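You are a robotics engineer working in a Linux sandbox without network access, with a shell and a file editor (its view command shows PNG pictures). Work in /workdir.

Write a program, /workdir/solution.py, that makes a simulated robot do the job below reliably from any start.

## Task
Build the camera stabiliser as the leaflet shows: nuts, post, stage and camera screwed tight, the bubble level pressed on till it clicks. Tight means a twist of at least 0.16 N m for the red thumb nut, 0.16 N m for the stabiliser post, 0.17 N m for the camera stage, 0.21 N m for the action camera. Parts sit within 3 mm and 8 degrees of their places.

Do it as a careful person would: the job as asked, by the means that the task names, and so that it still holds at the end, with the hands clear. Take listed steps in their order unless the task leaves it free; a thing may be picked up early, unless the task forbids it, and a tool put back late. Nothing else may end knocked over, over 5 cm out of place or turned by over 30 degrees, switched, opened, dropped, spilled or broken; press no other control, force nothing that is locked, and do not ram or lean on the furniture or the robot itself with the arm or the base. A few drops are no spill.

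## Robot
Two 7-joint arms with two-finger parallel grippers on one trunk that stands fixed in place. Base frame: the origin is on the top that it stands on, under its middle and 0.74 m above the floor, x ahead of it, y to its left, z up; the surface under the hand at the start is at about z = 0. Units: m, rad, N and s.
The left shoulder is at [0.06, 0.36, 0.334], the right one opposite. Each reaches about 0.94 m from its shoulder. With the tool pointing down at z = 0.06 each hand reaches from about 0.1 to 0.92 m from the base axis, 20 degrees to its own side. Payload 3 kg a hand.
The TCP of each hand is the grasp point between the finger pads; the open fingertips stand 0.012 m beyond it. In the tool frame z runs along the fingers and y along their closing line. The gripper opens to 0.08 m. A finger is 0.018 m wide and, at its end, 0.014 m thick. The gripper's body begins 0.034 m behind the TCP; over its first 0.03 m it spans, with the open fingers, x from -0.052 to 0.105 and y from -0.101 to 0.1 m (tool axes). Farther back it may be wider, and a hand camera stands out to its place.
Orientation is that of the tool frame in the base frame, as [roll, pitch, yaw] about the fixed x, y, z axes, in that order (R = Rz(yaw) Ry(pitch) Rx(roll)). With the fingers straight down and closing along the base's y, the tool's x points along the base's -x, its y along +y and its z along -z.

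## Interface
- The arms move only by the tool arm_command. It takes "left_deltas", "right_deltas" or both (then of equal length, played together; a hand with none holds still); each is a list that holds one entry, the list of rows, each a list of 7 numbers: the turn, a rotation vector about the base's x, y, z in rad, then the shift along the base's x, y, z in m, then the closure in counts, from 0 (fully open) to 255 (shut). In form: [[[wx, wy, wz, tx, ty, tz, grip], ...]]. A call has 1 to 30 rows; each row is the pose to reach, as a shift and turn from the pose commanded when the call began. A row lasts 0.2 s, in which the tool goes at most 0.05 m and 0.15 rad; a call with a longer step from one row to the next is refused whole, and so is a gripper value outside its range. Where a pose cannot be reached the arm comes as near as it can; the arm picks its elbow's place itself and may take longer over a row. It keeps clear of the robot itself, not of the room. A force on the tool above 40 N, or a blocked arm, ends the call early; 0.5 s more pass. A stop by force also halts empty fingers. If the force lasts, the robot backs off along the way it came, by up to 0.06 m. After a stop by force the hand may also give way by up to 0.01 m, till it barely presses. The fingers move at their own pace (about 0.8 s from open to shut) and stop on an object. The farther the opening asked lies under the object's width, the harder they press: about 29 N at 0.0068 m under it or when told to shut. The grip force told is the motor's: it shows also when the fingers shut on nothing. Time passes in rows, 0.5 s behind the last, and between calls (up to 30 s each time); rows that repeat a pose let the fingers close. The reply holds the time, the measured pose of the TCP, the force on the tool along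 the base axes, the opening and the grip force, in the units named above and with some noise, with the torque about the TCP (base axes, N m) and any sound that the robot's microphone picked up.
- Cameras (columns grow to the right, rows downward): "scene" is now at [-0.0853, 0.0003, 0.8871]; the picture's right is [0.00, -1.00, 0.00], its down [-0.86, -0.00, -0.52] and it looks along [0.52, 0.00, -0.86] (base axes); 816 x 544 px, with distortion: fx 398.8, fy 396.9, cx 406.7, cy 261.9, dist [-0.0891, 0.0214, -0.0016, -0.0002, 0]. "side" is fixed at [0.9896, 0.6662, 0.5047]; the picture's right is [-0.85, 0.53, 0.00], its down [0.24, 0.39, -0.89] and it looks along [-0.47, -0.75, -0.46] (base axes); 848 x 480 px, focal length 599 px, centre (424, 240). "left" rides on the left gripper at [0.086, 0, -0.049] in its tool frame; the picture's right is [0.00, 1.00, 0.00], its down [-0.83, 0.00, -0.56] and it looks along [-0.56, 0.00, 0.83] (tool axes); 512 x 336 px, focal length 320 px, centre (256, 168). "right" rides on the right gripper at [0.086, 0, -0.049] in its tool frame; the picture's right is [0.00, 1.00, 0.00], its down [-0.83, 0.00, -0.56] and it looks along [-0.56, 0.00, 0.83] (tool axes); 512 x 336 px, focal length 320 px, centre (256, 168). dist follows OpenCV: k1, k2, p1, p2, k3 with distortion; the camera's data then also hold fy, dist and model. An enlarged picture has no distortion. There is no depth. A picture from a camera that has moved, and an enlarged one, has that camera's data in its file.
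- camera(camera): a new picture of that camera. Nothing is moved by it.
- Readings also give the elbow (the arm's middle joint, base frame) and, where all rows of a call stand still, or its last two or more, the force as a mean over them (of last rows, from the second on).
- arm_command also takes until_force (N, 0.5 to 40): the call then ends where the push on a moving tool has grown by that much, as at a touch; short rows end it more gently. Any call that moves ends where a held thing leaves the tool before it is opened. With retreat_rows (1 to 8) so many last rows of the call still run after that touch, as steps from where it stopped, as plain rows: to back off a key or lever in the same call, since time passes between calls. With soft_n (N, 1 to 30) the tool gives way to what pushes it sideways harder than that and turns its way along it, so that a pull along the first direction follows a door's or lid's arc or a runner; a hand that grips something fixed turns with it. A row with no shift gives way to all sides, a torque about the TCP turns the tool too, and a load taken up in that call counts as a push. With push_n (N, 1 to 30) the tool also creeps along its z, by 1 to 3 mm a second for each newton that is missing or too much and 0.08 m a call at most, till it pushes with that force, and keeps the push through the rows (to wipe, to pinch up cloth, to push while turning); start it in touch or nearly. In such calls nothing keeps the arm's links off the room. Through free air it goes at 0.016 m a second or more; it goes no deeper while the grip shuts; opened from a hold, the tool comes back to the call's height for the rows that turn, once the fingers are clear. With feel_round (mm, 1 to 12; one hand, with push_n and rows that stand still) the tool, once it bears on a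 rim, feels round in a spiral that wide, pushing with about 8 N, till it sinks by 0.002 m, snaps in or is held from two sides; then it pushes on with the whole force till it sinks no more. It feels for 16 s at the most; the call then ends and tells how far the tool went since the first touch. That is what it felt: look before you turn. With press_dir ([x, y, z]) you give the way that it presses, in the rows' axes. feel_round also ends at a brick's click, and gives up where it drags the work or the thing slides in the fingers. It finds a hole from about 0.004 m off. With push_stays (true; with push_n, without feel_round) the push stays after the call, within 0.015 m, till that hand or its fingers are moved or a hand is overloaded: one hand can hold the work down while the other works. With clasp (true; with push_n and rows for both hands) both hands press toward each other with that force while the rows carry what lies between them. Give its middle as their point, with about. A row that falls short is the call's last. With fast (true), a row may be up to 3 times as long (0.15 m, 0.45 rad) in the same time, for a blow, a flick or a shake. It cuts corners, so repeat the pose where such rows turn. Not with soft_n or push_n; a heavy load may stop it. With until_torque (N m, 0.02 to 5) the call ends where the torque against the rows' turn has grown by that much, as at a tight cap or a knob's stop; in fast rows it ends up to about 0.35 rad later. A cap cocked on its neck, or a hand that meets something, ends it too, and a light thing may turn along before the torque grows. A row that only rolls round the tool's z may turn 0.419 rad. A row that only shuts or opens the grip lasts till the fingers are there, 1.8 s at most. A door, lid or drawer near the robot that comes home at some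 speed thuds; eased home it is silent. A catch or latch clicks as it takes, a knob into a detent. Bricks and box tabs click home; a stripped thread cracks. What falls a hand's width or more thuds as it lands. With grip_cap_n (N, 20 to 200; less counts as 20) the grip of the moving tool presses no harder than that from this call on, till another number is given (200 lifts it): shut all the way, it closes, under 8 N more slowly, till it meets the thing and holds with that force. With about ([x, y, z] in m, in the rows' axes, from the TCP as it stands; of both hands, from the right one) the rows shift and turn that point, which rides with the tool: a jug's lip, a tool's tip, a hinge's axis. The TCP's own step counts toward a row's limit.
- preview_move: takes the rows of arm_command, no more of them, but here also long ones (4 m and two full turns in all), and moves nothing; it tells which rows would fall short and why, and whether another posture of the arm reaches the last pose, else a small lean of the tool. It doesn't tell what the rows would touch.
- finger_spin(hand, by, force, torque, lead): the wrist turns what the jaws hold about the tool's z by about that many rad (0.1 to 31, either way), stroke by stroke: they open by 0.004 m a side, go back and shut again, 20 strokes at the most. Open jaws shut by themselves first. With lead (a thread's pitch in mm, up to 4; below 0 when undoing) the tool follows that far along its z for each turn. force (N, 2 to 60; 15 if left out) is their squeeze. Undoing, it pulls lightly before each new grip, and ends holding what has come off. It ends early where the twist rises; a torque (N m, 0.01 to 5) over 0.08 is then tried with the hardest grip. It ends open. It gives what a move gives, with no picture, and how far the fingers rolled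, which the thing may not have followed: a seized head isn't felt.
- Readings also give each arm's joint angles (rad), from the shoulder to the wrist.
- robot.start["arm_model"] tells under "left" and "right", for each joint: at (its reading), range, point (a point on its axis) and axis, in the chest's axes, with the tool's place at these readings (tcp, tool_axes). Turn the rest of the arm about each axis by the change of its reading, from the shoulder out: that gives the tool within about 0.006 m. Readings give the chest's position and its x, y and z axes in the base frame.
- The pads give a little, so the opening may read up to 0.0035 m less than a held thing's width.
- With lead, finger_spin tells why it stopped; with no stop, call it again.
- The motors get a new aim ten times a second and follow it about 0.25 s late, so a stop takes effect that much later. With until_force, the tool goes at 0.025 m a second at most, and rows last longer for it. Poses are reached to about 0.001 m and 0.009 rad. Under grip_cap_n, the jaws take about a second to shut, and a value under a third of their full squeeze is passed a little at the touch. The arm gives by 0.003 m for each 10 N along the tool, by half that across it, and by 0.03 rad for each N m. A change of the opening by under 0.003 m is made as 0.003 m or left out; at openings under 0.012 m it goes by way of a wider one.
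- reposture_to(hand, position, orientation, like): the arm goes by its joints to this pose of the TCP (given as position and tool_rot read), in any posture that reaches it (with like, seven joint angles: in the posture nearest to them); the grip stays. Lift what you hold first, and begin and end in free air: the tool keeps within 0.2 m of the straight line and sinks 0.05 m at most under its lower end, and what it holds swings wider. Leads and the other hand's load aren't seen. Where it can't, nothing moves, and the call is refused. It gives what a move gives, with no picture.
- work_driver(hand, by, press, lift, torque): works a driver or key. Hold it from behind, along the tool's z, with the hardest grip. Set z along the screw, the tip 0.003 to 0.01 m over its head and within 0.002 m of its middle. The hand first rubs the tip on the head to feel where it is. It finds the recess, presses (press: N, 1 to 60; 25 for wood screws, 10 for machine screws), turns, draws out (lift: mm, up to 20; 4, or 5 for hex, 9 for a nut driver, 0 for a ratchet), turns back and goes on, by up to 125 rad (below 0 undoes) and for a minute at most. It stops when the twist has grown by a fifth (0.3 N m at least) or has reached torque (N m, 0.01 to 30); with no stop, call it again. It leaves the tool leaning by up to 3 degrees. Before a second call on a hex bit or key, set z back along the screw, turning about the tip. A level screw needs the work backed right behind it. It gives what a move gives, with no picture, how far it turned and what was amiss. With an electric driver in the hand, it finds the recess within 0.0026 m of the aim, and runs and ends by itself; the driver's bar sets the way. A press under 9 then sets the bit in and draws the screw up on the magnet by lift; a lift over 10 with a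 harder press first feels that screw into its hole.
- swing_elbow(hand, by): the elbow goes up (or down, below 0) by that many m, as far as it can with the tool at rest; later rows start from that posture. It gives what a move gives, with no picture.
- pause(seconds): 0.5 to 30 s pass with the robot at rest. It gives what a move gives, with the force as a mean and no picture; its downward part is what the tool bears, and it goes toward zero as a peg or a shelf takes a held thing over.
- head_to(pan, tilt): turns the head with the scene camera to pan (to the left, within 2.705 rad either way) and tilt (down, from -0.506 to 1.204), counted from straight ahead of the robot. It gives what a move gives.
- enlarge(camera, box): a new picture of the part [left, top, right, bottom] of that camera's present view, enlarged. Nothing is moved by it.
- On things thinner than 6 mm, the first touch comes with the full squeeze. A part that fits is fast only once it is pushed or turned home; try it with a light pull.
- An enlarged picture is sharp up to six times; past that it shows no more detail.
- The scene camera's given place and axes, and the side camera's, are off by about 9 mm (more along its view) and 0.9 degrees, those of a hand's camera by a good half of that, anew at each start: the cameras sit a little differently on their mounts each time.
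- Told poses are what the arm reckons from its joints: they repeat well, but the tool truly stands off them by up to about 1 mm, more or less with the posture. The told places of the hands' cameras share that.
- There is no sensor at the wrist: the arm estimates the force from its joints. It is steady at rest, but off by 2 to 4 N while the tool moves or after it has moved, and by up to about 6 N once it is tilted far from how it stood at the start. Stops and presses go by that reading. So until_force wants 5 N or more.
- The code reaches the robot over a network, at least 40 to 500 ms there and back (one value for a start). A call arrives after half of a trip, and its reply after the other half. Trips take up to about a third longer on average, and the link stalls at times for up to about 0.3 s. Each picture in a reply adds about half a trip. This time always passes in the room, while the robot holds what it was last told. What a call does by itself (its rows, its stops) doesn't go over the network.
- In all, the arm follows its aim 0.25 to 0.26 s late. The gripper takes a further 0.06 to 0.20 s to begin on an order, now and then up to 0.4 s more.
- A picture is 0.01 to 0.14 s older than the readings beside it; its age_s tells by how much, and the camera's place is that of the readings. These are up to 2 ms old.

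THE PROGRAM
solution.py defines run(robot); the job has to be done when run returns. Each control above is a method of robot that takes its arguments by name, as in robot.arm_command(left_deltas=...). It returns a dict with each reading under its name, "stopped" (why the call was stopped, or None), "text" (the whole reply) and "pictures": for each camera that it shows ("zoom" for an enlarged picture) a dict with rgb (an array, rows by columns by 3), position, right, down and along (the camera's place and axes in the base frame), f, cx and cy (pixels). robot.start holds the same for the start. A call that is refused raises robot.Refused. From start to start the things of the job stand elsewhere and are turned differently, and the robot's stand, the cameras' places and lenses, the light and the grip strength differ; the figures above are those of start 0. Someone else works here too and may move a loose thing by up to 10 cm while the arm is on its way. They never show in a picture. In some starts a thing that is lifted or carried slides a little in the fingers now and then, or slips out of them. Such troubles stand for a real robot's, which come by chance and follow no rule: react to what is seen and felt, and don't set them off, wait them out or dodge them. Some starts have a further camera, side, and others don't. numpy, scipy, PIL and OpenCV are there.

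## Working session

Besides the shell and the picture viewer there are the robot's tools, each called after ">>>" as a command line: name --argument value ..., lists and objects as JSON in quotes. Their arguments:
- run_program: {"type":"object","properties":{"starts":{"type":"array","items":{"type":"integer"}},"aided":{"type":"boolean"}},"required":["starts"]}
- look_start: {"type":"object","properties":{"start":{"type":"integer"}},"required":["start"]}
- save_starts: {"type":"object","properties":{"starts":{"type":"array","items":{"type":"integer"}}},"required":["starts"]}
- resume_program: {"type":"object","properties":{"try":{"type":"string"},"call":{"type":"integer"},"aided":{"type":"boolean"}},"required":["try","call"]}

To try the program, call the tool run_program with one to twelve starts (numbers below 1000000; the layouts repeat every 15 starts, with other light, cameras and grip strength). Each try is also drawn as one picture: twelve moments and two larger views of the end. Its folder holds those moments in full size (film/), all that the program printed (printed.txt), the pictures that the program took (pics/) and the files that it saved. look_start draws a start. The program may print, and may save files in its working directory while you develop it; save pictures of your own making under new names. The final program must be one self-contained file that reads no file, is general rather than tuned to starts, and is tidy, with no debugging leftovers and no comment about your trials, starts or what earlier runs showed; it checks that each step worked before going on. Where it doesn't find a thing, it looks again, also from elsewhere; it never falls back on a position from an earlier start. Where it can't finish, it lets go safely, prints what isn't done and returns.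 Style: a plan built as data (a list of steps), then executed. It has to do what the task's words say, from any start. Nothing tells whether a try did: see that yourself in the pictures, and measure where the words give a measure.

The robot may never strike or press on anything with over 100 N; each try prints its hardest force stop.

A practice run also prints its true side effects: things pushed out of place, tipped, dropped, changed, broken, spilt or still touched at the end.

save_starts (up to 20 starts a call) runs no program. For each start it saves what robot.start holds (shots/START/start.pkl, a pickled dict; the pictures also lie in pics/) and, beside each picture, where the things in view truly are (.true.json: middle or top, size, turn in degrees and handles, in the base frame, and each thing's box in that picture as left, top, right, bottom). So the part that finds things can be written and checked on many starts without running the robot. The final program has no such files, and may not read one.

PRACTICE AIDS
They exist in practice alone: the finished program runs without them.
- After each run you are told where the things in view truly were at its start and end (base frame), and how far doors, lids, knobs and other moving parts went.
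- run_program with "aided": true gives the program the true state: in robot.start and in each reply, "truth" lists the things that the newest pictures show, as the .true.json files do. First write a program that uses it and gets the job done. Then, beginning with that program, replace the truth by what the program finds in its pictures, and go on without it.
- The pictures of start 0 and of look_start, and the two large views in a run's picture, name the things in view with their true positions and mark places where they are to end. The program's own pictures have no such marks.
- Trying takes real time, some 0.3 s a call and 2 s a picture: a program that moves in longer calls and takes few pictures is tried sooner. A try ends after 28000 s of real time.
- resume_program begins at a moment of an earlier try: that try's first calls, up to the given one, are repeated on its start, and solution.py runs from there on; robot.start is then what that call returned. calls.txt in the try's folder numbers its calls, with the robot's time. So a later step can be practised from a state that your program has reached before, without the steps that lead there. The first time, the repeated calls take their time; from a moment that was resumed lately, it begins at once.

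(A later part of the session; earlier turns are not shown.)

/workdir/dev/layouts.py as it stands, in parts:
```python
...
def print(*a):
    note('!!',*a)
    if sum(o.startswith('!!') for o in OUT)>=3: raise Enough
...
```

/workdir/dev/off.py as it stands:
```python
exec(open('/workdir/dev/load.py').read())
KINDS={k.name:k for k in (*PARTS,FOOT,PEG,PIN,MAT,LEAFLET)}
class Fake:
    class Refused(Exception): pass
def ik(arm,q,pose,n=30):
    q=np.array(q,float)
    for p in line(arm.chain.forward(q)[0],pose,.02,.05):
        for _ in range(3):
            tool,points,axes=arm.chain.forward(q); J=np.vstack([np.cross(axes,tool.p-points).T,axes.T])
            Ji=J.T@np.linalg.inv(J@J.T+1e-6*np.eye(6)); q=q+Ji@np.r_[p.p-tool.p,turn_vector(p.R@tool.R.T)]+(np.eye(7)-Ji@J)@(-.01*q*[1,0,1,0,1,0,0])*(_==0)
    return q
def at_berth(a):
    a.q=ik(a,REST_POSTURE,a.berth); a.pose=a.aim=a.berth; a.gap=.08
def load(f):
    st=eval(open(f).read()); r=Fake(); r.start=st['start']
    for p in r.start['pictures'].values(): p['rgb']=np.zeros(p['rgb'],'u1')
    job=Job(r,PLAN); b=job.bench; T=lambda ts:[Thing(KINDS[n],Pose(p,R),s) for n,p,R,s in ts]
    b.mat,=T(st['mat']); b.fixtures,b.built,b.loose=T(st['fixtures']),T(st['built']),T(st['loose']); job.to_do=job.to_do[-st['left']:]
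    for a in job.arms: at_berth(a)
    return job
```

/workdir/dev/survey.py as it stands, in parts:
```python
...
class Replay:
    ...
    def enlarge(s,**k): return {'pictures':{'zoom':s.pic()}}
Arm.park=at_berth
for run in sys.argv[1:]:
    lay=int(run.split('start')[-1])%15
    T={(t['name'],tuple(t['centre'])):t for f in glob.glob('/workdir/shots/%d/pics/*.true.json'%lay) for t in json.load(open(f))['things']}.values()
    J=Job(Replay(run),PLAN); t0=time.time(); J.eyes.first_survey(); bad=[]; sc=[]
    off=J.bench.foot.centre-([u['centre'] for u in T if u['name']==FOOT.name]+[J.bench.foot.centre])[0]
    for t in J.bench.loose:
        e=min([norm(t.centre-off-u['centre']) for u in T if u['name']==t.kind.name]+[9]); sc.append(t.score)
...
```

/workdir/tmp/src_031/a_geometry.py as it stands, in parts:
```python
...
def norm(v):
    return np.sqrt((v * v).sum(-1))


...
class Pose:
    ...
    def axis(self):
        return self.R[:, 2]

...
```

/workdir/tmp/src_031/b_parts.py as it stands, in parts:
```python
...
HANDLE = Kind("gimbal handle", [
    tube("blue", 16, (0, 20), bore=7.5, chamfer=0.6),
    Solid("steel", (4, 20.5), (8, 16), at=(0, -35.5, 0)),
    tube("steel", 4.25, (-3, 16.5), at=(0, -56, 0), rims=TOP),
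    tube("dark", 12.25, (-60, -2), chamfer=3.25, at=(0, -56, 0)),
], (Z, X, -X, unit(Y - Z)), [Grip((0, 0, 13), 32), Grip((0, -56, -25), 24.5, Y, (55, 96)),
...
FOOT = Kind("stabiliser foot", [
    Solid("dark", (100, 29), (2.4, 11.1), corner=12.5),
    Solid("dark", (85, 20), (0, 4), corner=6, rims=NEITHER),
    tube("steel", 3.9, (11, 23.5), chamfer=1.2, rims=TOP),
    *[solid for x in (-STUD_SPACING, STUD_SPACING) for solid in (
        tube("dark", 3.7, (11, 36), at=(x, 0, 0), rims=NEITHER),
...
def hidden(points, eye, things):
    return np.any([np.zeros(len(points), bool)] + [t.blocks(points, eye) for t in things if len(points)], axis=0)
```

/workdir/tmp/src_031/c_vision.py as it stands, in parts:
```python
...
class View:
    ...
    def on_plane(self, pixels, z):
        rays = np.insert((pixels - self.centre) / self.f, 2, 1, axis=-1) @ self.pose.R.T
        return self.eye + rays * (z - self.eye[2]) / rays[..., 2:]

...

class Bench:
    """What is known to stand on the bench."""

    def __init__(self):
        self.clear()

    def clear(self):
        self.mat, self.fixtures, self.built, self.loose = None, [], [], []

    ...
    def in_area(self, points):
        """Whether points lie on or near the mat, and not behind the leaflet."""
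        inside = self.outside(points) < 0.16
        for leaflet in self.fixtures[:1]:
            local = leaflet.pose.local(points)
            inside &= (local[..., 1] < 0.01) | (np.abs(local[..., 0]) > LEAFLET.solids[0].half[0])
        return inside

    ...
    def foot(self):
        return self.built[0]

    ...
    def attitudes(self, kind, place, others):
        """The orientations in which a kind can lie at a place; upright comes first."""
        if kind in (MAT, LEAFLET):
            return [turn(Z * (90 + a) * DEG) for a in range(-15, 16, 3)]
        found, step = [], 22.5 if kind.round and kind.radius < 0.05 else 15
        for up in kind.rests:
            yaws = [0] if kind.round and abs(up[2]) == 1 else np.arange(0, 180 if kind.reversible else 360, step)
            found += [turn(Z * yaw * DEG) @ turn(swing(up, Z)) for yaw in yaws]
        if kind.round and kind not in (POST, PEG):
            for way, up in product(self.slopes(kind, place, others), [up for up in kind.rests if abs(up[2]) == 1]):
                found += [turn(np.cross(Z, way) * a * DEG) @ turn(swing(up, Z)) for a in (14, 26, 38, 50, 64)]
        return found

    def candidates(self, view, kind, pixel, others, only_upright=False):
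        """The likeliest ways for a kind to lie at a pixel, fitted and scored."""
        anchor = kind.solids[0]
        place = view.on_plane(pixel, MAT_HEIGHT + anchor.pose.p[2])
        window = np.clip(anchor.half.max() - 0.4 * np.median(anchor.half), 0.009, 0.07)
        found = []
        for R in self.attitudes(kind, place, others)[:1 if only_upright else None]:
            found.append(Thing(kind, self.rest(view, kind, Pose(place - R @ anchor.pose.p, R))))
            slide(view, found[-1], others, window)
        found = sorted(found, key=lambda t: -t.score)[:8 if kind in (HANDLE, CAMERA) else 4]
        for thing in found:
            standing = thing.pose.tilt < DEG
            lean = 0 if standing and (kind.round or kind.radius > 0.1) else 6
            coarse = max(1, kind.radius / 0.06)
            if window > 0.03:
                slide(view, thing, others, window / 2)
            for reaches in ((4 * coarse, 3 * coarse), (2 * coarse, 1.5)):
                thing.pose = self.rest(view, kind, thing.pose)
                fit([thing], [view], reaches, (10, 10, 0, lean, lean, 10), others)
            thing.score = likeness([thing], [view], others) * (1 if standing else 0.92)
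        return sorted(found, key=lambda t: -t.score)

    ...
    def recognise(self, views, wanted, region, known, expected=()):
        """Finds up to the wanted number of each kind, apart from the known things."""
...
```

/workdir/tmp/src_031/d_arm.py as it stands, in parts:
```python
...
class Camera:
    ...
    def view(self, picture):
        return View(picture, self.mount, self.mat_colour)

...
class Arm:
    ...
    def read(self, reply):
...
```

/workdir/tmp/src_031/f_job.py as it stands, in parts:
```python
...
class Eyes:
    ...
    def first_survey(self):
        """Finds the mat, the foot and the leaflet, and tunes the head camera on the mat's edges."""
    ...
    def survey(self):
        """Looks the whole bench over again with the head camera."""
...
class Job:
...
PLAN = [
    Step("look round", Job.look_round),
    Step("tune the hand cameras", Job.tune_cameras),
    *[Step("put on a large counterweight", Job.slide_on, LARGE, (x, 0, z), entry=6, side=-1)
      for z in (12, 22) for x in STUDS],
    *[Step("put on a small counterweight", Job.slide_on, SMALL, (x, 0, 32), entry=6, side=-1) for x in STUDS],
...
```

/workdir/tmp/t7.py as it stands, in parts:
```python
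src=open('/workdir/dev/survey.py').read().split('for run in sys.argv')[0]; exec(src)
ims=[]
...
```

View /workdir/tmp/v.png

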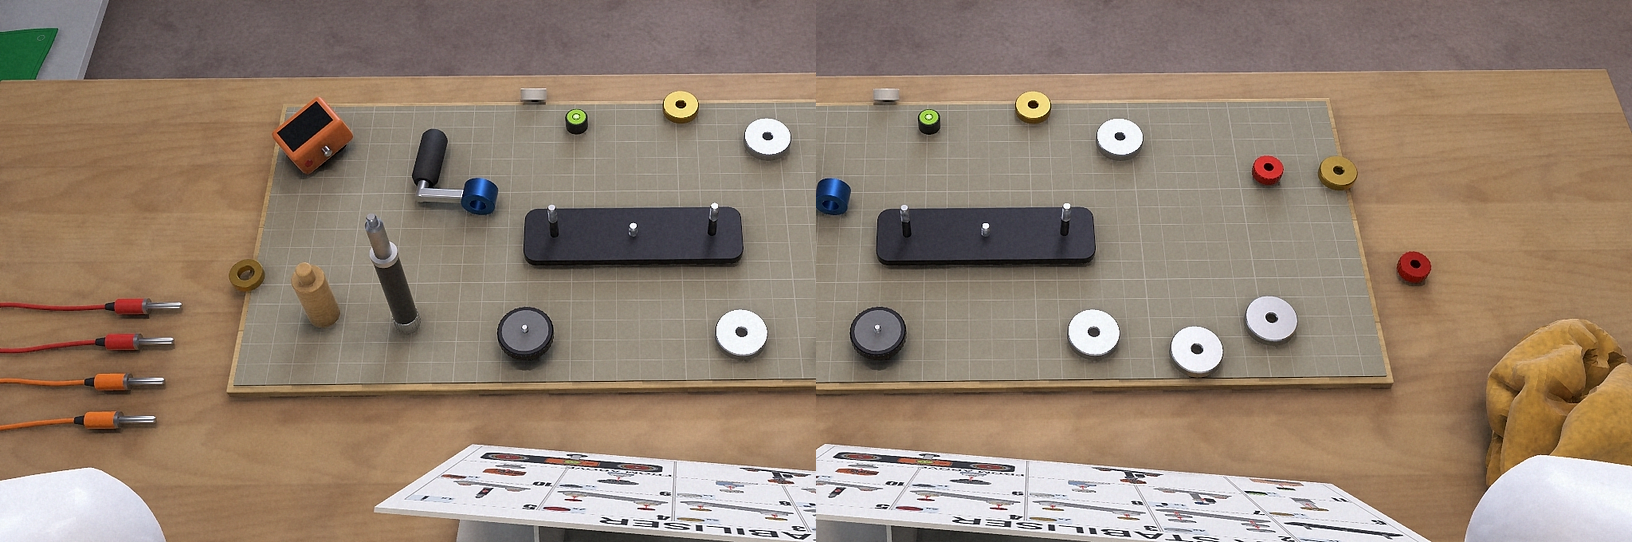

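```bash
cd /workdir; cat > tmp/sv.py <<'E'
import sys
src=open('/workdir/dev/survey.py').read().replace("Arm.park=at_berth","""Arm.park=at_berth
_c=Bench.candidates
def cand(s,view,kind,pixel,*a):
    r=_c(s,view,kind,pixel,*a)
    if kind is HANDLE: print('  view y %.2f'%view.pose.axis[1],pixel.round(),[((t.centre*1000).round().tolist(),round(float(t.score),2)) for t in r[:4]])
    return r
Bench.candidates=cand""")
exec(src)
E
python tmp/sv.py runs/031_start115 runs/030_start100 runs/030_start93
```

```text
  view y 0.00 [  1. 195.] [([498.0, 121.0, 35.0], 0.32), ([501.0, 179.0, 62.0], 0.25), ([540.0, 187.0, 26.0], 0.24), ([515.0, 180.0, 62.0], 0.21)]
  view y 0.00 [478. 196.] [([499.0, 120.0, 37.0], 0.34), ([565.0, 173.0, 28.0], 0.33), ([569.0, 165.0, 27.0], 0.31), ([506.0, 175.0, 28.0], 0.28)]
runs/031_start115 n 15 min 0.34 lack [] ['gimbal handle@498,119 s0.34 e87'] peg [array([-80., 275.,  -0.])] {'mat': 0.56, 'leaf': 0.5, 'wood': 0.67, 'stab': 0.52, 'acti': 0.65, 'gimb': 0.34} 23s
  view y 0.01 [ 25. 194.] [([513.0, 162.0, 29.0], 0.46), ([514.0, 162.0, 27.0], 0.46), ([576.0, 155.0, 28.0], 0.4), ([510.0, 107.0, 34.0], 0.3)]
  view y 0.01 [488. 195.] [([506.0, 107.0, 36.0], 0.33), ([578.0, 151.0, 27.0], 0.31), ([573.0, 159.0, 28.0], 0.3), ([515.0, 162.0, 27.0], 0.28)]
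runs/030_start100 n 15 min 0.43 lack [] ['gimbal handle@512,161 s0.46 e61', 'top collar@223,372 s0.43 e534'] peg [array([-72., 277.,  -0.])] {'mat': 0.39, 'leaf': 0.65, 'wood': 0.6, 'stab': 0.51, 'acti': 0.58, 'gimb': 0.46} 21s
  view y -0.01 [310. 479.] [([223.0, 299.0, 18.0], 0.34), ([235.0, 240.0, 16.0], 0.33), ([280.0, 249.0, 19.0], 0.3), ([284.0, 248.0, 16.0], 0.3)]
runs/030_start93 n 15 min 0.34 lack [] ['gimbal handle@223,298 s0.34 e82'] peg [array([-77., 276.,  -0.])] {'mat': 0.61, 'leaf': 0.63, 'wood': 0.62, 'stab': 0.55, 'acti': 0.64, 'gimb': 0.34} 15s
```

```bash
cd /workdir; cat > tmp/hv.py <<'E'
import sys,pickle,os
args=sys.argv[1:]; sys.argv=sys.argv[:1]
exec(open('/workdir/dev/survey.py').read())
import inspect
SRC=open('/workdir/src/c_vision.py').read()
def variant(*pairs):
    s=SRC[SRC.index('class Bench:'):]
    for a,b in zip(pairs[::2],pairs[1::2]): assert a in s,a; s=s.replace(a,b)
    g=dict(globals()); exec(s,g); return g['Bench']
V={'base':variant(),
   'fine':variant("22.5 if kind.round and kind.radius < 0.05 else 15","22.5 if kind.round and kind.radius < 0.05 else 7.5 if kind is HANDLE else 15"),
   'reach':variant("((4 * coarse, 3 * coarse), (2 * coarse, 1.5))","((8, 6), (4, 3), (2, 1.5))"),
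   'win':variant("0.009, 0.07)","0.016, 0.07)"),
}
for run in sorted(glob.glob('/workdir/runs/03[01]_start*'))[int(args[0])::2]:
    lay=int(run.split('start')[-1])%15
    T={(t['name'],tuple(t['centre'])):t for f in glob.glob('/workdir/shots/%d/pics/*.true.json'%lay) for t in json.load(open(f))['things']}.values()
    J=Job(Replay(run),PLAN); H=[]
    _r=Bench.recognise
    def rec(s,views,wanted,*a):
        if HANDLE in wanted: H.extend(views); return []
        return _r(s,views,wanted,*a)
    Bench.recognise=rec; J.eyes.first_survey(); Bench.recognise=_r
    off=J.bench.foot.centre-([u['centre'] for u in T if u['name']==FOOT.name]+[J.bench.foot.centre])[0]
    u=[u for u in T if u['name']==HANDLE.name][0]; out=[]
    for k,B in V.items():
        b=B(); vars(b).update(vars(J.bench)); t0=time.time(); f=b.recognise(H,{HANDLE:1},b.in_area,b.things)
        out.append('%s s%.2f e%2d %.0fs'%(k,f[0].score,norm(f[0].centre-off-u['centre'])*1000,time.time()-t0) if f else k+' none')
    print(run[-12:],lay,*out,sep=' | ',flush=True)
E
(python tmp/hv.py 0 > tmp/la.txt & python tmp/hv.py 1 > tmp/lb.txt; wait); cat tmp/la.txt tmp/lb.txt
```

```text
030_start100 | 10 | base s0.46 e61 2s | fine s0.50 e 2 3s | reach s0.51 e 2 2s | win s0.47 e61 2s
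030_start102 | 12 | base s0.43 e 3 2s | fine s0.43 e 3 3s | reach s0.38 e 3 2s | win s0.43 e 3 1s
030_start105 | 0 | base s0.60 e 2 1s | fine s0.60 e 2 2s | reach s0.59 e 2 1s | win s0.59 e 2 1s
/030_start94 | 4 | base s0.54 e 3 1s | fine s0.54 e 3 1s | reach s0.54 e 3 1s | win s0.54 e 3 1s
/030_start96 | 6 | base s0.45 e 7 2s | fine s0.45 e 7 3s | reach s0.45 e 7 2s | win s0.45 e 7 2s
/030_start98 | 8 | base s0.36 e 6 1s | fine s0.57 e 3 2s | reach s0.57 e 3 1s | win s0.39 e 8 1s
031_start106 | 1 | base s0.35 e 1 1s | fine s0.35 e 1 1s | reach s0.35 e 1 1s | win s0.35 e 1 1s
031_start108 | 3 | base s0.33 e 5 1s | fine s0.48 e 3 2s | reach s0.48 e 3 1s | win s0.45 e 6 1s
031_start110 | 5 | base s0.34 e 7 1s | fine s0.50 e 4 1s | reach s0.49 e 4 1s | win s0.33 e 5 1s
031_start112 | 7 | base s0.46 e23 1s | fine s0.46 e23 1s | reach s0.45 e23 1s | win s0.46 e23 1s
031_start114 | 9 | base s0.34 e11 1s | fine s0.44 e 7 1s | reach s0.51 e 4 1s | win s0.33 e11 1s
031_start116 | 11 | base s0.57 e 1 1s | fine s0.57 e 1 2s | reach s0.57 e 1 1s | win s0.57 e 1 1s
030_start101 | 11 | base s0.55 e 2 1s | fine s0.55 e 2 2s | reach s0.55 e 2 1s | win s0.55 e 2 1s
030_start103 | 13 | base s0.34 e14 1s | fine s0.43 e12 1s | reach s0.43 e10 1s | win s0.34 e14 1s
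/030_start93 | 3 | base s0.34 e82 1s | fine s0.50 e 3 1s | reach s0.50 e 3 1s | win s0.34 e82 1s
/030_start95 | 5 | base s0.35 e 8 1s | fine s0.49 e 3 2s | reach s0.49 e 3 1s | win s0.35 e 8 1s
/030_start97 | 7 | base s0.45 e 2 1s | fine s0.46 e 1 1s | reach s0.45 e 1 1s | win s0.45 e 2 1s
/030_start99 | 9 | base s0.34 e 8 1s | fine s0.44 e 4 1s | reach s0.53 e 2 1s | win s0.32 e 9 1s
031_start107 | 2 | base s0.43 e 3 1s | fine s0.51 e 2 1s | reach s0.51 e 2 1s | win s0.43 e 3 1s
031_start109 | 4 | base s0.53 e 2 1s | fine s0.53 e 2 2s | reach s0.53 e 2 1s | win s0.52 e 2 1s
031_start111 | 6 | base s0.42 e 7 2s | fine s0.42 e 7 3s | reach s0.42 e 7 2s | win s0.42 e 7 2s
031_start113 | 8 | base s0.62 e 3 1s | fine s0.63 e 3 1s | reach s0.63 e 3 1s | win s0.63 e 3 1s
031_start115 | 10 | base s0.34 e87 2s | fine s0.55 e 2 3s | reach s0.55 e 2 2s | win s0.55 e 2 2s
031_start119 | 14 | base s0.50 e 4 1s | fine s0.50 e 4 2s | reach s0.49 e 4 1s | win s0.49 e 4 1s
```

```bash
cd /workdir; cat > tmp/bk.py <<'E'
import sys
args=sys.argv[1:]; sys.argv=sys.argv[:1]
exec(open('/workdir/dev/survey.py').read())
ims=[]
for run in args:
    J=Job(Replay(run),PLAN); H=[]
    _r=Bench.recognise
    def rec(s,views,wanted,*a):
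        if HANDLE in wanted: H.extend(views); return []
        return _r(s,views,wanted,*a)
    Bench.recognise=rec; J.eyes.first_survey(); Bench.recognise=_r; row=[]
    for v in H[::-1]:
        im=v.rgb.clip(0,255).astype('u1').copy(); px=np.array(list(product(range(0,v.size[0],6),range(0,v.size[1],6))),float); P=v.on_plane(px,.015)
        for (u,w),h,a in zip(px.astype(int),hidden(P,v.eye,v.in_the_way),J.bench.in_area(P)):
            if h or not a: cv2.circle(im,(int(u),int(w)),1,(255,0,0) if h else (0,0,255),-1)
        row.append(im)
    ims.append(np.hstack(row))
cv2.imwrite('/workdir/tmp/v.png',np.vstack(ims)[...,::-1])
E
python tmp/bk.py runs/030_start100 runs/031_start112
```

```text
(no output)
```

View /workdir/tmp/v.png

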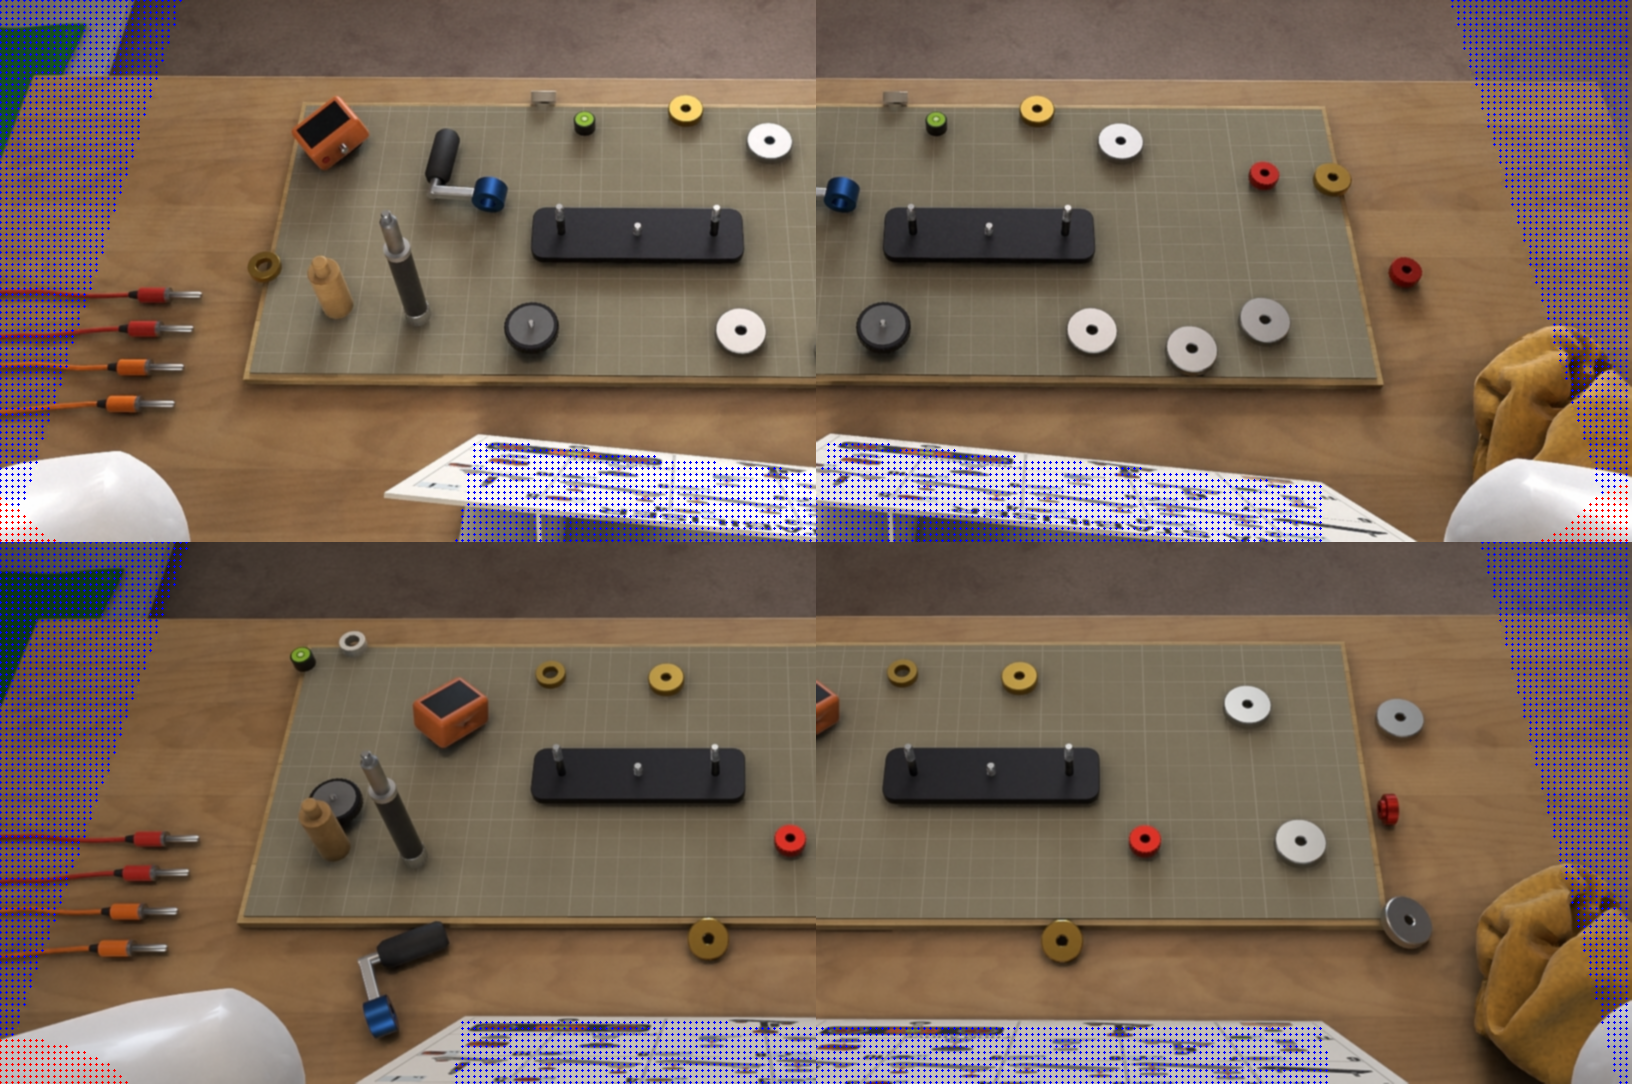

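```bash
cd /workdir; wc -l src/*.py; cat src/f_job.py | sed -n 1,420p
```

```text
   226 src/a_geometry.py
   173 src/b_parts.py
   476 src/c_vision.py
   338 src/d_arm.py
   108 src/e_grasps.py
   884 src/f_job.py
  2205 total
# ---------------------------------------------------------------------------- the job

THREAD_PITCH = 1.25 * MM
HOVER = 0.045
TOUCH, PULL, PRESS = 8, 1.5, 30  # N
SPRING = 2 / MM                  # N by which a pull counts less for each m that the part comes up
BEARS = 0.09                     # N m that a freely running thread seldom takes
NUDGE, LAST_BIT = 0.05, 1.0      # rad: a trial twist, and the end of a thread, which is run down slowly


def around(point, radius):
    return point + radius * np.vstack([np.eye(3), -np.eye(3)])


class Eyes:
    """Finds things and keeps the model of the bench up to date."""

    def __init__(self, robot, bench, arms):
        self.robot, self.bench, self.arms = robot, bench, arms
        self.head, self.head_pose = Camera(robot, "scene", bench), None
        self.struck_off, self.dismissed = [], []

    def from_head(self, centre, width):
        view = self.head.view(self.head.enlarge(self.head_pose, centre + np.outer((-0.5, 0.5), Y * width)))
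        view.in_the_way = [arm.bulk() for arm in self.arms]
        return view

    def halves(self):
        return [self.from_head(self.bench.mat.pose.p * (0.93, 1, 0) + Y * y, 0.74) for y in (-0.21, 0.21)]

    def first_survey(self):
        """Finds the mat, the foot and the leaflet, and tunes the head camera on the mat's edges."""
        bench = self.bench
        for arm in self.arms:
            arm.park()
        self.robot.head_to(pan=0, tilt=1.0)
        self.head_pose = camera_pose(self.robot.camera(camera="scene")["pictures"]["scene"])
        wide = self.from_head(X * 0.42, 1.3)
        wide.mat_colour = self.head.mat_colour = wide.colour_at(grid((0.4, 0.6, 0.02), (-0.2, 0.2, 0.02), 0))
        ahead = grid((0.3, 0.7, 0.01), (-0.55, 0.55, 0.01), 0)
        bench.mat = bench.candidates(wide, MAT, wide.middle_of("mat", ahead), [])[0]
        halves = self.halves()
        sheet = Thing(Kind("sheet", MAT.solids[:1]), bench.mat.pose)
        self.head.mount = fit([sheet], [v.only("mat") for v in halves], (40, 25, 15, 8, 4, 3),
                              (30, 30, 0, 0, 0, 5), mount=True)
        bench.mat.pose = sheet.pose
        for view in (wide, *halves):
            view.pose = view.told @ self.head.mount
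        between_arms = grid((0.1, 0.3, 0.005), (-0.27, 0.27, 0.005), 0.14)
        bench.fixtures = bench.candidates(wide, LEAFLET, wide.middle_of("paper", between_arms), [])[:1]
        self.find_foot(wide, halves)
        found = bench.recognise(halves, {PEG: 1, **self.lacking()}, bench.in_area, bench.things)
        bench.fixtures += [t for t in found if t.kind is PEG and bench.outside(t.centre) < -PEG.solids[0].corner]
        bench.loose = [t for t in found if t.kind is not PEG]

    def find_foot(self, wide, halves):
        bench = self.bench
        found = bench.recognise([wide], {FOOT: 1}, bench.in_area, [bench.mat, *bench.fixtures])
        if not found:
            raise Failed("the foot is not to be seen")
        fit(found, halves, (3, 2, 2), (10, 10, 0, 0, 0, 2))
        pose = upright(found[0].pose.p, np.pi / 2 + wrapped(found[0].pose.yaw - np.pi / 2, np.pi))
        bench.built = bench.built or [Thing(FOOT, pose)]
        bench.move_work(pose)

    def lacking(self):
        there = [t.kind for t in (*self.bench.built, *self.bench.loose)]
        return {kind: kind.count - there.count(kind) for kind in PARTS if kind.count > there.count(kind)}

    def unsearched(self, points):
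        return self.bench.in_area(points) & np.all([norm((points - p)[..., :2]) > 0.015 for p in self.dismissed], 0)

    def forget(self, thing):
        """Strikes a part off the list. If it was doubtful, or is struck off again, its place is passed over."""
        self.bench.loose.remove(thing)
        if thing.score < CLEAR or any(norm(thing.centre - place) < 0.015 for place in self.struck_off):
            self.dismissed.append(thing.centre)
        self.struck_off.append(thing.centre)

    def survey(self):
        """Looks the whole bench over again with the head camera."""
        bench = self.bench
        for arm in self.arms:
            arm.park()
        halves = self.halves()
        if self.seek_work(halves, (0,))[0] < CLEAR:
            self.find_foot(self.from_head(bench.mat.pose.p, 1.1), halves)
        bench.loose = [t for t in bench.loose if likeness([t], halves, bench.apart_from(t)) > CLEAR]
        bench.loose += bench.recognise(halves, self.lacking(), self.unsearched, bench.things)

    def search(self, kind):
        """Sweeps the bench with the hand cameras till a part of this kind turns up."""
        bench = self.bench
        for y, x in product(np.linspace(-0.42, 0.42, 7), (-0.13, 0.11)):
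            place = bench.mat.pose((y, x, MAT_HEIGHT))
            arm = self.take(self.nearest_arms(place)[0])
            try:
                view = self.look(arm, around(place, 0.16), 0.32)
            except OutOfReach:
                continue
            found = bench.recognise([view], self.lacking(), self.unsearched, bench.things)
            bench.loose += [thing for thing in found if thing.score > (PLAUSIBLE + CLEAR) / 2]
            if any(t.kind is kind for t in bench.loose):
                return

    def nearest_arms(self, point):
        return sorted(self.arms, key=lambda arm: norm(arm.shoulder - point))

    def take(self, arm):
        """Clears the field for one arm."""
        arm.other.park()
        arm.unwind()
        return arm

    def look(self, arm, points, distance, thing=None, unlike=None, lean=0, margin=WIDE):
        """Brings the hand camera to where it sees the points, or a thing among them, and takes a view."""
        centre = (points.min(0) + points.max(0)) / 2
        sights = thing.hull[::7] if thing else centre + (points - centre) * 0.1 + Z * 0.02
        others = self.bench.apart_from(thing, self.bench.mat)
        options = []
        for yaw, farther, tip in product(np.arange(0, 360, 30) * DEG, (0, 0.05, 0.11, 0.18), {lean, 20, -15}):
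            R = turn(Z * yaw) @ turn(-Y * tip * DEG) @ DOWN
            pose = Pose(centre - R @ arm.lens(Z * (distance + farther)), R)
            if Course(arm).is_clear([pose], margin):
                cost = 6 * farther + 0.02 * abs(tip - lean) + 0.1 * arm.roll_to(pose)
                cost += 0.15 * abs(wrapped(yaw)) + 4 * hidden(sights, pose(arm.lens.p), others).mean()
                ray = np.insert(np.linspace(centre, pose(arm.lens.p), 8), 3, 0.01, axis=1)
                cost += 60 * self.bench.intrusion(np.vstack([hand_at(pose.shifted(-Z * 0.02), FULL_GAP), ray]))
                if unlike:
                    cost += 2 * max(0.0, 0.8 - angle_between(unlike.pose.axis, R @ arm.lens.axis))
                options.append((cost, pose))
        for _, pose in sorted(options, key=lambda o: o[0]):
            course = Course(arm, FULL_GAP).travel(pose, margin)
            if course:
                arm.run(course)
                return arm.snap(points)
        raise OutOfReach("found no place to look from")

    def calibrate(self, arm):
        """Finds how a hand camera sits on its mount, from views all round the foot."""
        bench, views = self.bench, []
        first = not any(a.calibrated for a in self.arms)
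        seen_from_head, others = bench.foot.pose, bench.apart_from(bench.mat, bench.foot)
        view = self.look(arm, around(bench.foot.centre, 0.16), 0.27, bench.foot, margin=0.035)
        foot = bench.candidates(view, FOOT, view.project(bench.foot.centre), others)[0]
        if foot.score < PLAUSIBLE:
            raise Failed("the foot is not where it was")
        views.append(view)
        outward = np.sign(arm.shoulder[1])
        for yaw, tip, distance, along in ((55, 0, 0.2, 0.06), (30, 25, 0.22, -0.07), (0, 0, 0.14, -0.07),
                                          (-10, -12, 0.15, 0.07), (-50, 20, 0.2, 0.07), (-90, 0, 0.24, 0),
                                          (-130, 10, 0.18, -0.06), (-175, 0, 0.16, 0.03)):
            for farther in (0, 0.04, 0.08, 0.13):
                R = turn(Z * yaw * DEG * outward) @ turn(-Y * tip * DEG) @ DOWN
                pose = Pose(foot.centre + Y * along - R @ arm.lens(Z * (distance + farther)), R)
                course = Course(arm, FULL_GAP).travel(pose, 0.035)
                if course and course.is_clear([pose], 0.03):
                    arm.run(course)
                    views.append(arm.snap(np.vstack([foot.hull, around(foot.centre, 0.12)])))
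                    fit([foot], views[-1:], (12, 8, 4), (10, 10, 0, 0, 0, 3), others)
                    arm.camera.mount = fit([foot], views, (10, 6, 3, 2), (10, 10, 0, 0, 0, 2), others, mount=True)
                    break
        arm.camera.mount = fit([foot], views, (2, 1.5, 1, 1), (3, 3, 0, 0, 0, 1), others, mount=True)
        if len(views) < 5 or min(likeness([foot], [v], others) for v in views) < PLAUSIBLE:
            arm.camera.mount = Pose()
            raise Failed("the views of the foot do not agree")
        arm.calibrated = True
        yaw = seen_from_head.yaw + wrapped(foot.pose.yaw - seen_from_head.yaw, np.pi)
        motion = upright(np.r_[foot.pose.p[:2], MAT_HEIGHT], yaw) @ seen_from_head.inverse()
        head_was_off = first and norm(foot.pose.p - seen_from_head.p) < 0.03
        for thing in bench.things if head_was_off else bench.built:
            thing.pose = motion @ thing.pose
        if head_was_off:
            self.head.mount = self.head_pose.inverse() @ motion @ self.head_pose @ self.head.mount

    def examine(self, arm, thing):
        """Measures a loose part from two sides, and brings its neighbours up to date."""
        bench, kind, place = self.bench, thing.kind, thing.centre
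        first = self.look(arm, around(place, 0.12), 0.17 + 1.5 * kind.radius, thing)

        def near(points):
            return norm((points - place)[..., :2]) < 0.115

        stale = [t for t in bench.loose if t is thing or norm((t.centre - place)[:2]) < 0.09 and t.kind is not POST
                 and first.in_sight(t.hull[::7], bench.apart_from(t, bench.mat)).mean() > 0.7]
        found = bench.recognise([first], Counter(t.kind for t in stale), near, bench.apart_from(*stale), stale)
        for old, new in sorted(product(stale, found), key=lambda pair: norm(pair[0].centre - pair[1].centre)):
            if old.kind is new.kind and old in stale and new in found:
                old.pose, old.score = new.pose, new.score
                stale.remove(old)
                found.remove(new)
        if thing in stale:
            self.forget(thing)
            raise Failed(f"the {kind.name} is not where it was seen")
        views = [first, self.look(arm, around(thing.centre, kind.radius + 0.025), 0.13 + 1.5 * kind.radius, thing, first)]
        best = bench.resolve(thing, views)
        if min(likeness([best], [view], bench.apart_from(thing)) for view in views) < PLAUSIBLE:
            self.forget(thing)
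            raise Failed(f"the two views of the {kind.name} do not agree")
        if kind.reversible and best.pose.axis[2] < 0:
            best.pose = best.pose.turned(best.pose.R[:, 0] * np.pi, best.centre)
        if best.pose.tilt < 3 * DEG:
            best.pose = best.pose.turned(swing(best.pose.axis, Z), best.centre)
        height = bench.height_over_ground(kind, best.pose)
        thing.pose, thing.score = best.pose.shifted(-Z * height * (abs(height) < 2.5 * MM)), best.score

    def seek_work(self, views, yaws, also_hiding=()):
        """The likeness and the foot's pose of the work's best fit, begun from these turns. The handle swings freely."""
        bench, found = self.bench, []
        rigid = [t for t in bench.built if t.kind is not HANDLE]
        others = [*bench.apart_from(bench.mat, *rigid), *also_hiding]
        for yaw in yaws:
            work = [t.moved(Pose().turned(Z * yaw * DEG, bench.foot.pose.p)) for t in rigid]
            fit(work, views, (8, 5, 3, 2, 1) if found else (4, 3, 2, 1), (4, 4, 0, 0, 0, 2), others)
            score = likeness(work, views, others, enough=60)
            if score > CLEAR:
                return score, work[0].pose
            found.append((score * (0.7 if yaw else 0.85 if found else 1), work[0].pose))
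        return max(found, key=lambda f: f[0])

    def follow_work(self, view, also_hiding, twisted=False):
        """Follows the work, which stands loose on the mat and is dragged round by a hard twist."""
        score, pose = self.seek_work([view], (0, 0, *range(-4, -60, -5), 4, 9) if twisted else (0, 0), also_hiding)
        if score < PLAUSIBLE:
            raise Failed("the work is not where it was")
        self.bench.move_work(pose)

    def relate(self, part, pivot):
        """Finds with the head camera how a held part hangs over the work, turned about the upright through a pivot."""
        bench = self.bench
        view = self.from_head((part.centre + bench.foot.centre) / 2, 0.36)
        score, seen = self.seek_work([view], (0, 0), [part])
        if score < PLAUSIBLE or norm(seen.p - bench.foot.pose.p) > 6 * MM:
            raise Failed("the work is not where it was")
        view.pose = view.pose.shifted(bench.foot.pose.p - seen.p)
        part = copy(part)
        fit([part], [view], (4, 3, 2, 1.5), (0.3, 0.7, 0.3, 0, 0, 2), bench.things, about=pivot)
        return part


class Job:
    def __init__(self, robot, plan):
        self.robot, self.bench, self.to_do = robot, Bench(), list(plan)
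        self.arms = [Arm(robot, side, self.bench) for side in ("right", "left")]
        self.arms[1].other, self.arms[0].other = self.arms
        self.eyes = Eyes(robot, self.bench, self.arms)
        self.missed = []     # the poses of grasps that did not work
        self.pending = None  # the part that is on its pin but not yet known to be home
        self.turned = 0.0    # how far that part has been screwed on

    # ---- places

    def seat(self, step):
        return self.bench.foot.pose @ Pose(np.array(step.seat) * MM)

    def pin(self, step):
        """The built part that carries a step's pin, and the pin's tip in that part's frame."""
        seat, tips = self.seat(step), []
        for thing in self.bench.built:
            on_axis = norm(seat.local(thing.hull)[:, :2]) < 2 * MM
            if on_axis.any():
                tips.append((np.r_[seat.p[:2], thing.hull[on_axis, 2].max()], thing))
        tip, thing = max(tips, key=lambda t: t[0][2])
        return thing, thing.pose.local(tip)

    @contextmanager
    def foreseen(self, thing):
        """The bench as it will be when a loose part has its turn."""
        bench = self.bench
        now = bench.built, bench.loose
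        earlier = [step for step in takewhile(lambda step: step.kind is not thing.kind, self.to_do) if step.seat]
        bench.built = [*bench.built, *(Thing(step.kind, self.seat(step)) for step in earlier)]
        bench.loose = [thing, *(t for t in bench.loose if t is not thing and all(s.kind is not t.kind for s in earlier))]
        try:
            yield
        finally:
            bench.built, bench.loose = now

    # ---- taking and laying down

    def effort(self, arm, grasp):
        """What speaks against a grasp: its own cost, the wrist's way there, and earlier misses like it."""
        pose = grasp.pose
        misses = sum(norm(p.p - pose.p) < 0.02 and angle_between(p.axis, pose.axis) < 15 * DEG
                     and abs(p.R[:, 1] @ pose.R[:, 1]) > 0.9 for p in self.missed)
        return grasp.cost + 0.08 * arm.roll_to(pose) + 2 * misses

    def way_to_grasp(self, arm, thing, grasp):
        """The course to just before a grasp, and the one that goes on till the part is lifted."""
        before = Course(arm, grasp.gap).but(load=None).travel(grasp.before)
        there = before.straight(grasp.pose, close_to=[thing])
        with self.bench.without(thing):
            return before, there.straight(grasp.pose.shifted(Z * BACK_OFF), HAIR, [thing]).but(load=grasp.load)

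    def mounting_grasp(self, arm, thing, step, tries=24):
        """A grasp with which a part can be brought to its seat, and the course to it, if there is one."""
        for grasp in sorted(grasps(self.bench, thing, True), key=lambda g: self.effort(arm, g))[:tries]:
            course, lifted = self.way_to_grasp(arm, thing, grasp)
            with self.bench.without(thing):
                if lifted and self.way_to_seat(lifted, step):
                    return grasp, course
        return None

    def restaging_grasp(self, arm, thing, tries=200):
        """The grasp after which a part can be laid down best, the course to it and its cost, if there is one."""
        ranked, ways = [], {}
        for grasp in grasps(self.bench, thing, False):
            load = grasp.load
            alike = tuple(np.r_[grasp.pose.R[2], load.pose.axis, 50 * load.centre, 10 * grasp.gap].round(2))
            if alike not in ways:
                ways[alike] = landings(load, grasp.pose.R, grasp.gap)
            if ways[alike]:
                ranked.append((ways[alike][0][0] + self.effort(arm, grasp), grasp))
        for cost, grasp in sorted(ranked, key=lambda r: r[0])[:tries]:
            course, lifted = self.way_to_grasp(arm, thing, grasp)
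            if lifted:
                return grasp, course, cost
        return None

    def work_left(self, arm, thing):
        """What it would cost to get a part that lies so ready for mounting: nothing if it is."""
        with self.foreseen(thing):
            if self.mounting_grasp(arm, thing, next(s for s in self.to_do if s.kind is thing.kind), 6):
                return 0
            return 1 + (self.restaging_grasp(arm, thing, 10) or [99])[-1]

    def grip(self, arm, thing, grasp, course):
        """Goes to a part, takes a last look at it and closes the fingers on it."""
        arm.run(course)
        others = self.bench.apart_from(thing)
        view, seen = arm.snap(around(thing.centre, thing.kind.radius + 0.012)), copy(thing)
        fit([seen], [view], (3, 2, 1), (1.5, 1.5, 0.2, 0, 0, 0 if thing.kind.round else 2), others)
        if view.in_sight(seen.hull, others).mean() > 0.5 and likeness([seen], [view], others) < FAINT:
            raise Failed(f"the {thing.kind.name} has moved")
        goal = seen.pose @ thing.pose.inverse() @ grasp.pose
        arm.go(goal.shifted(-goal.axis * (BACK_OFF - 0.01)))
        self.missed.append(goal)
        if all(arm.go(goal, step, until_force=TOUCH) and (goal.p - arm.pose.p) @ goal.axis > 2.5 * MM
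               for step in (0.01 if self.bench.outside(seen.centre) < 0 else 0.003, 0.003)):
            raise Failed(f"the fingers met something on their way to the {thing.kind.name}")
        arm.set_gap(0)
        if abs(arm.gap - grasp.width + 1.5 * MM) > 3.5 * MM:
            raise Failed(f"the fingers did not close well on the {thing.kind.name}")
        self.missed.pop()
        arm.load = seen.moved(arm.pose.inverse())
        arm.load.pose = arm.load.pose.shifted(Y * (grasp.load.pose.p - arm.load.pose.p))

    def lift(self, arm, thing):
        self.bench.loose.remove(thing)
        if thing.kind is POST and thing.pose.tilt < DEG:
            self.bench.fixtures.append(Thing(PIN, thing.pose))
        arm.go(arm.aim.shifted(Z * 0.02), 0.007)
        if arm.go(arm.aim.shifted(Z * (BACK_OFF - 0.02)), 0.02):
            raise Failed(f"the {thing.kind.name} does not come up")

    def measure_load(self, arm, view):
        """Finds how the held part lies in the fingers now, for it may have slid, and returns it in the base frame."""
        found = []
        for slid in (0, 4 * MM, 8 * MM):
            part = arm.load.moved(view.tool.shifted(-Z * slid))
            spin = 0 if part.kind.round and part.pose.tilt < 0.2 else 4
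            fit([part], [view], (5, 3, 2, 1.5, 1), (2, 2, 2, 4, 4, spin), about=view.tool.p)
            found.append((likeness([part], [view]) * (0.88 if slid else 1), part))
        score, part = max(found, key=lambda f: f[0])
        if view.in_sight(part.hull, []).mean() > 0.25:
            if score < FAINT:
                raise Failed(f"the {part.kind.name} does not lie in the fingers as it should")
            arm.load = part.moved(view.tool.inverse())
        return arm.load.moved(view.tool)

    def let_go(self, arm):
        """Opens the fingers and backs off."""
        arm.load = None
        arm.set_gap(min(FULL_GAP, arm.gap + 0.012))
        arm.go(arm.aim.shifted(-arm.aim.axis * BACK_OFF), 0.02)

    def placings(self, arm):
        """Ways to put the held part on a free spot: the course there, the tool's pose and how it comes to lie."""
        bench, load, gap = self.bench, arm.load, min(FULL_GAP, arm.gap + 0.012)
        spots = free_spots(bench, load.kind, arm.shoulder)
        for (_, landing), spot in product(landings(load, arm.pose.R, gap)[:10], spots):
            poses, back = [upright(spot, yaw) @ landing for yaw in np.arange(0, 360, 30) * DEG], unit(arm.shoulder - spot)
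            for pose in sorted(poses, key=lambda p: abs(lean_and_roll(arm.pose, p)[1]) + 2 * p.axis @ back):
                part, hand = load.moved(pose), Course(arm, gap)
                away = line(pose, pose.shifted(-pose.axis * BACK_OFF), 0.01)
                if not (hand.is_clear([pose, *away], 0.01, [part])
                        and bench.is_clear(np.insert(part.hull + Z * 3 * MM, 3, 0, axis=1), 0.012, [part])):
                    continue
                course = hand.travel(pose.shifted(Z * 0.035))
                if course.straight(pose, close_to=[part]).straight(away[-1], close_to=[part]):
                    up = load.kind.ups[np.argmax(load.kind.ups @ part.pose.R[2])]
                    part.pose = part.pose.turned(swing(part.pose.R @ up, Z), part.centre)
                    yield course, pose, part.moved(Pose(-Z * bench.height_over_ground(part.kind, part.pose)))

    def lay_down(self, arm):
        """Puts the held part on the mat, as nearly ready for mounting as can be."""
        options = []
        for course, pose, part in islice(self.placings(arm), 16):
            options.append((self.work_left(arm, part), course, pose, part))
            if not options[-1][0]:
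                break
        if not options:
            raise Failed(f"found no place to put the {arm.load.kind.name} down")
        _, course, pose, part = min(options, key=lambda option: option[0])
        arm.run(course)
        arm.go(pose, 0.01, until_force=TOUCH)
        self.bench.loose.append(part)
        self.let_go(arm)

    def restage(self, arm, thing):
        """Moves a part to where it is easier to take, and sets it upright. Tells whether it could."""
        way = self.restaging_grasp(arm, thing)
        if way:
            self.grip(arm, thing, *way[:2])
            self.lift(arm, thing)
            self.measure_load(arm, arm.snap(arm.load.moved(arm.pose).hull))
            self.lay_down(arm)
        return bool(way)

    def move_away(self, thing):
```

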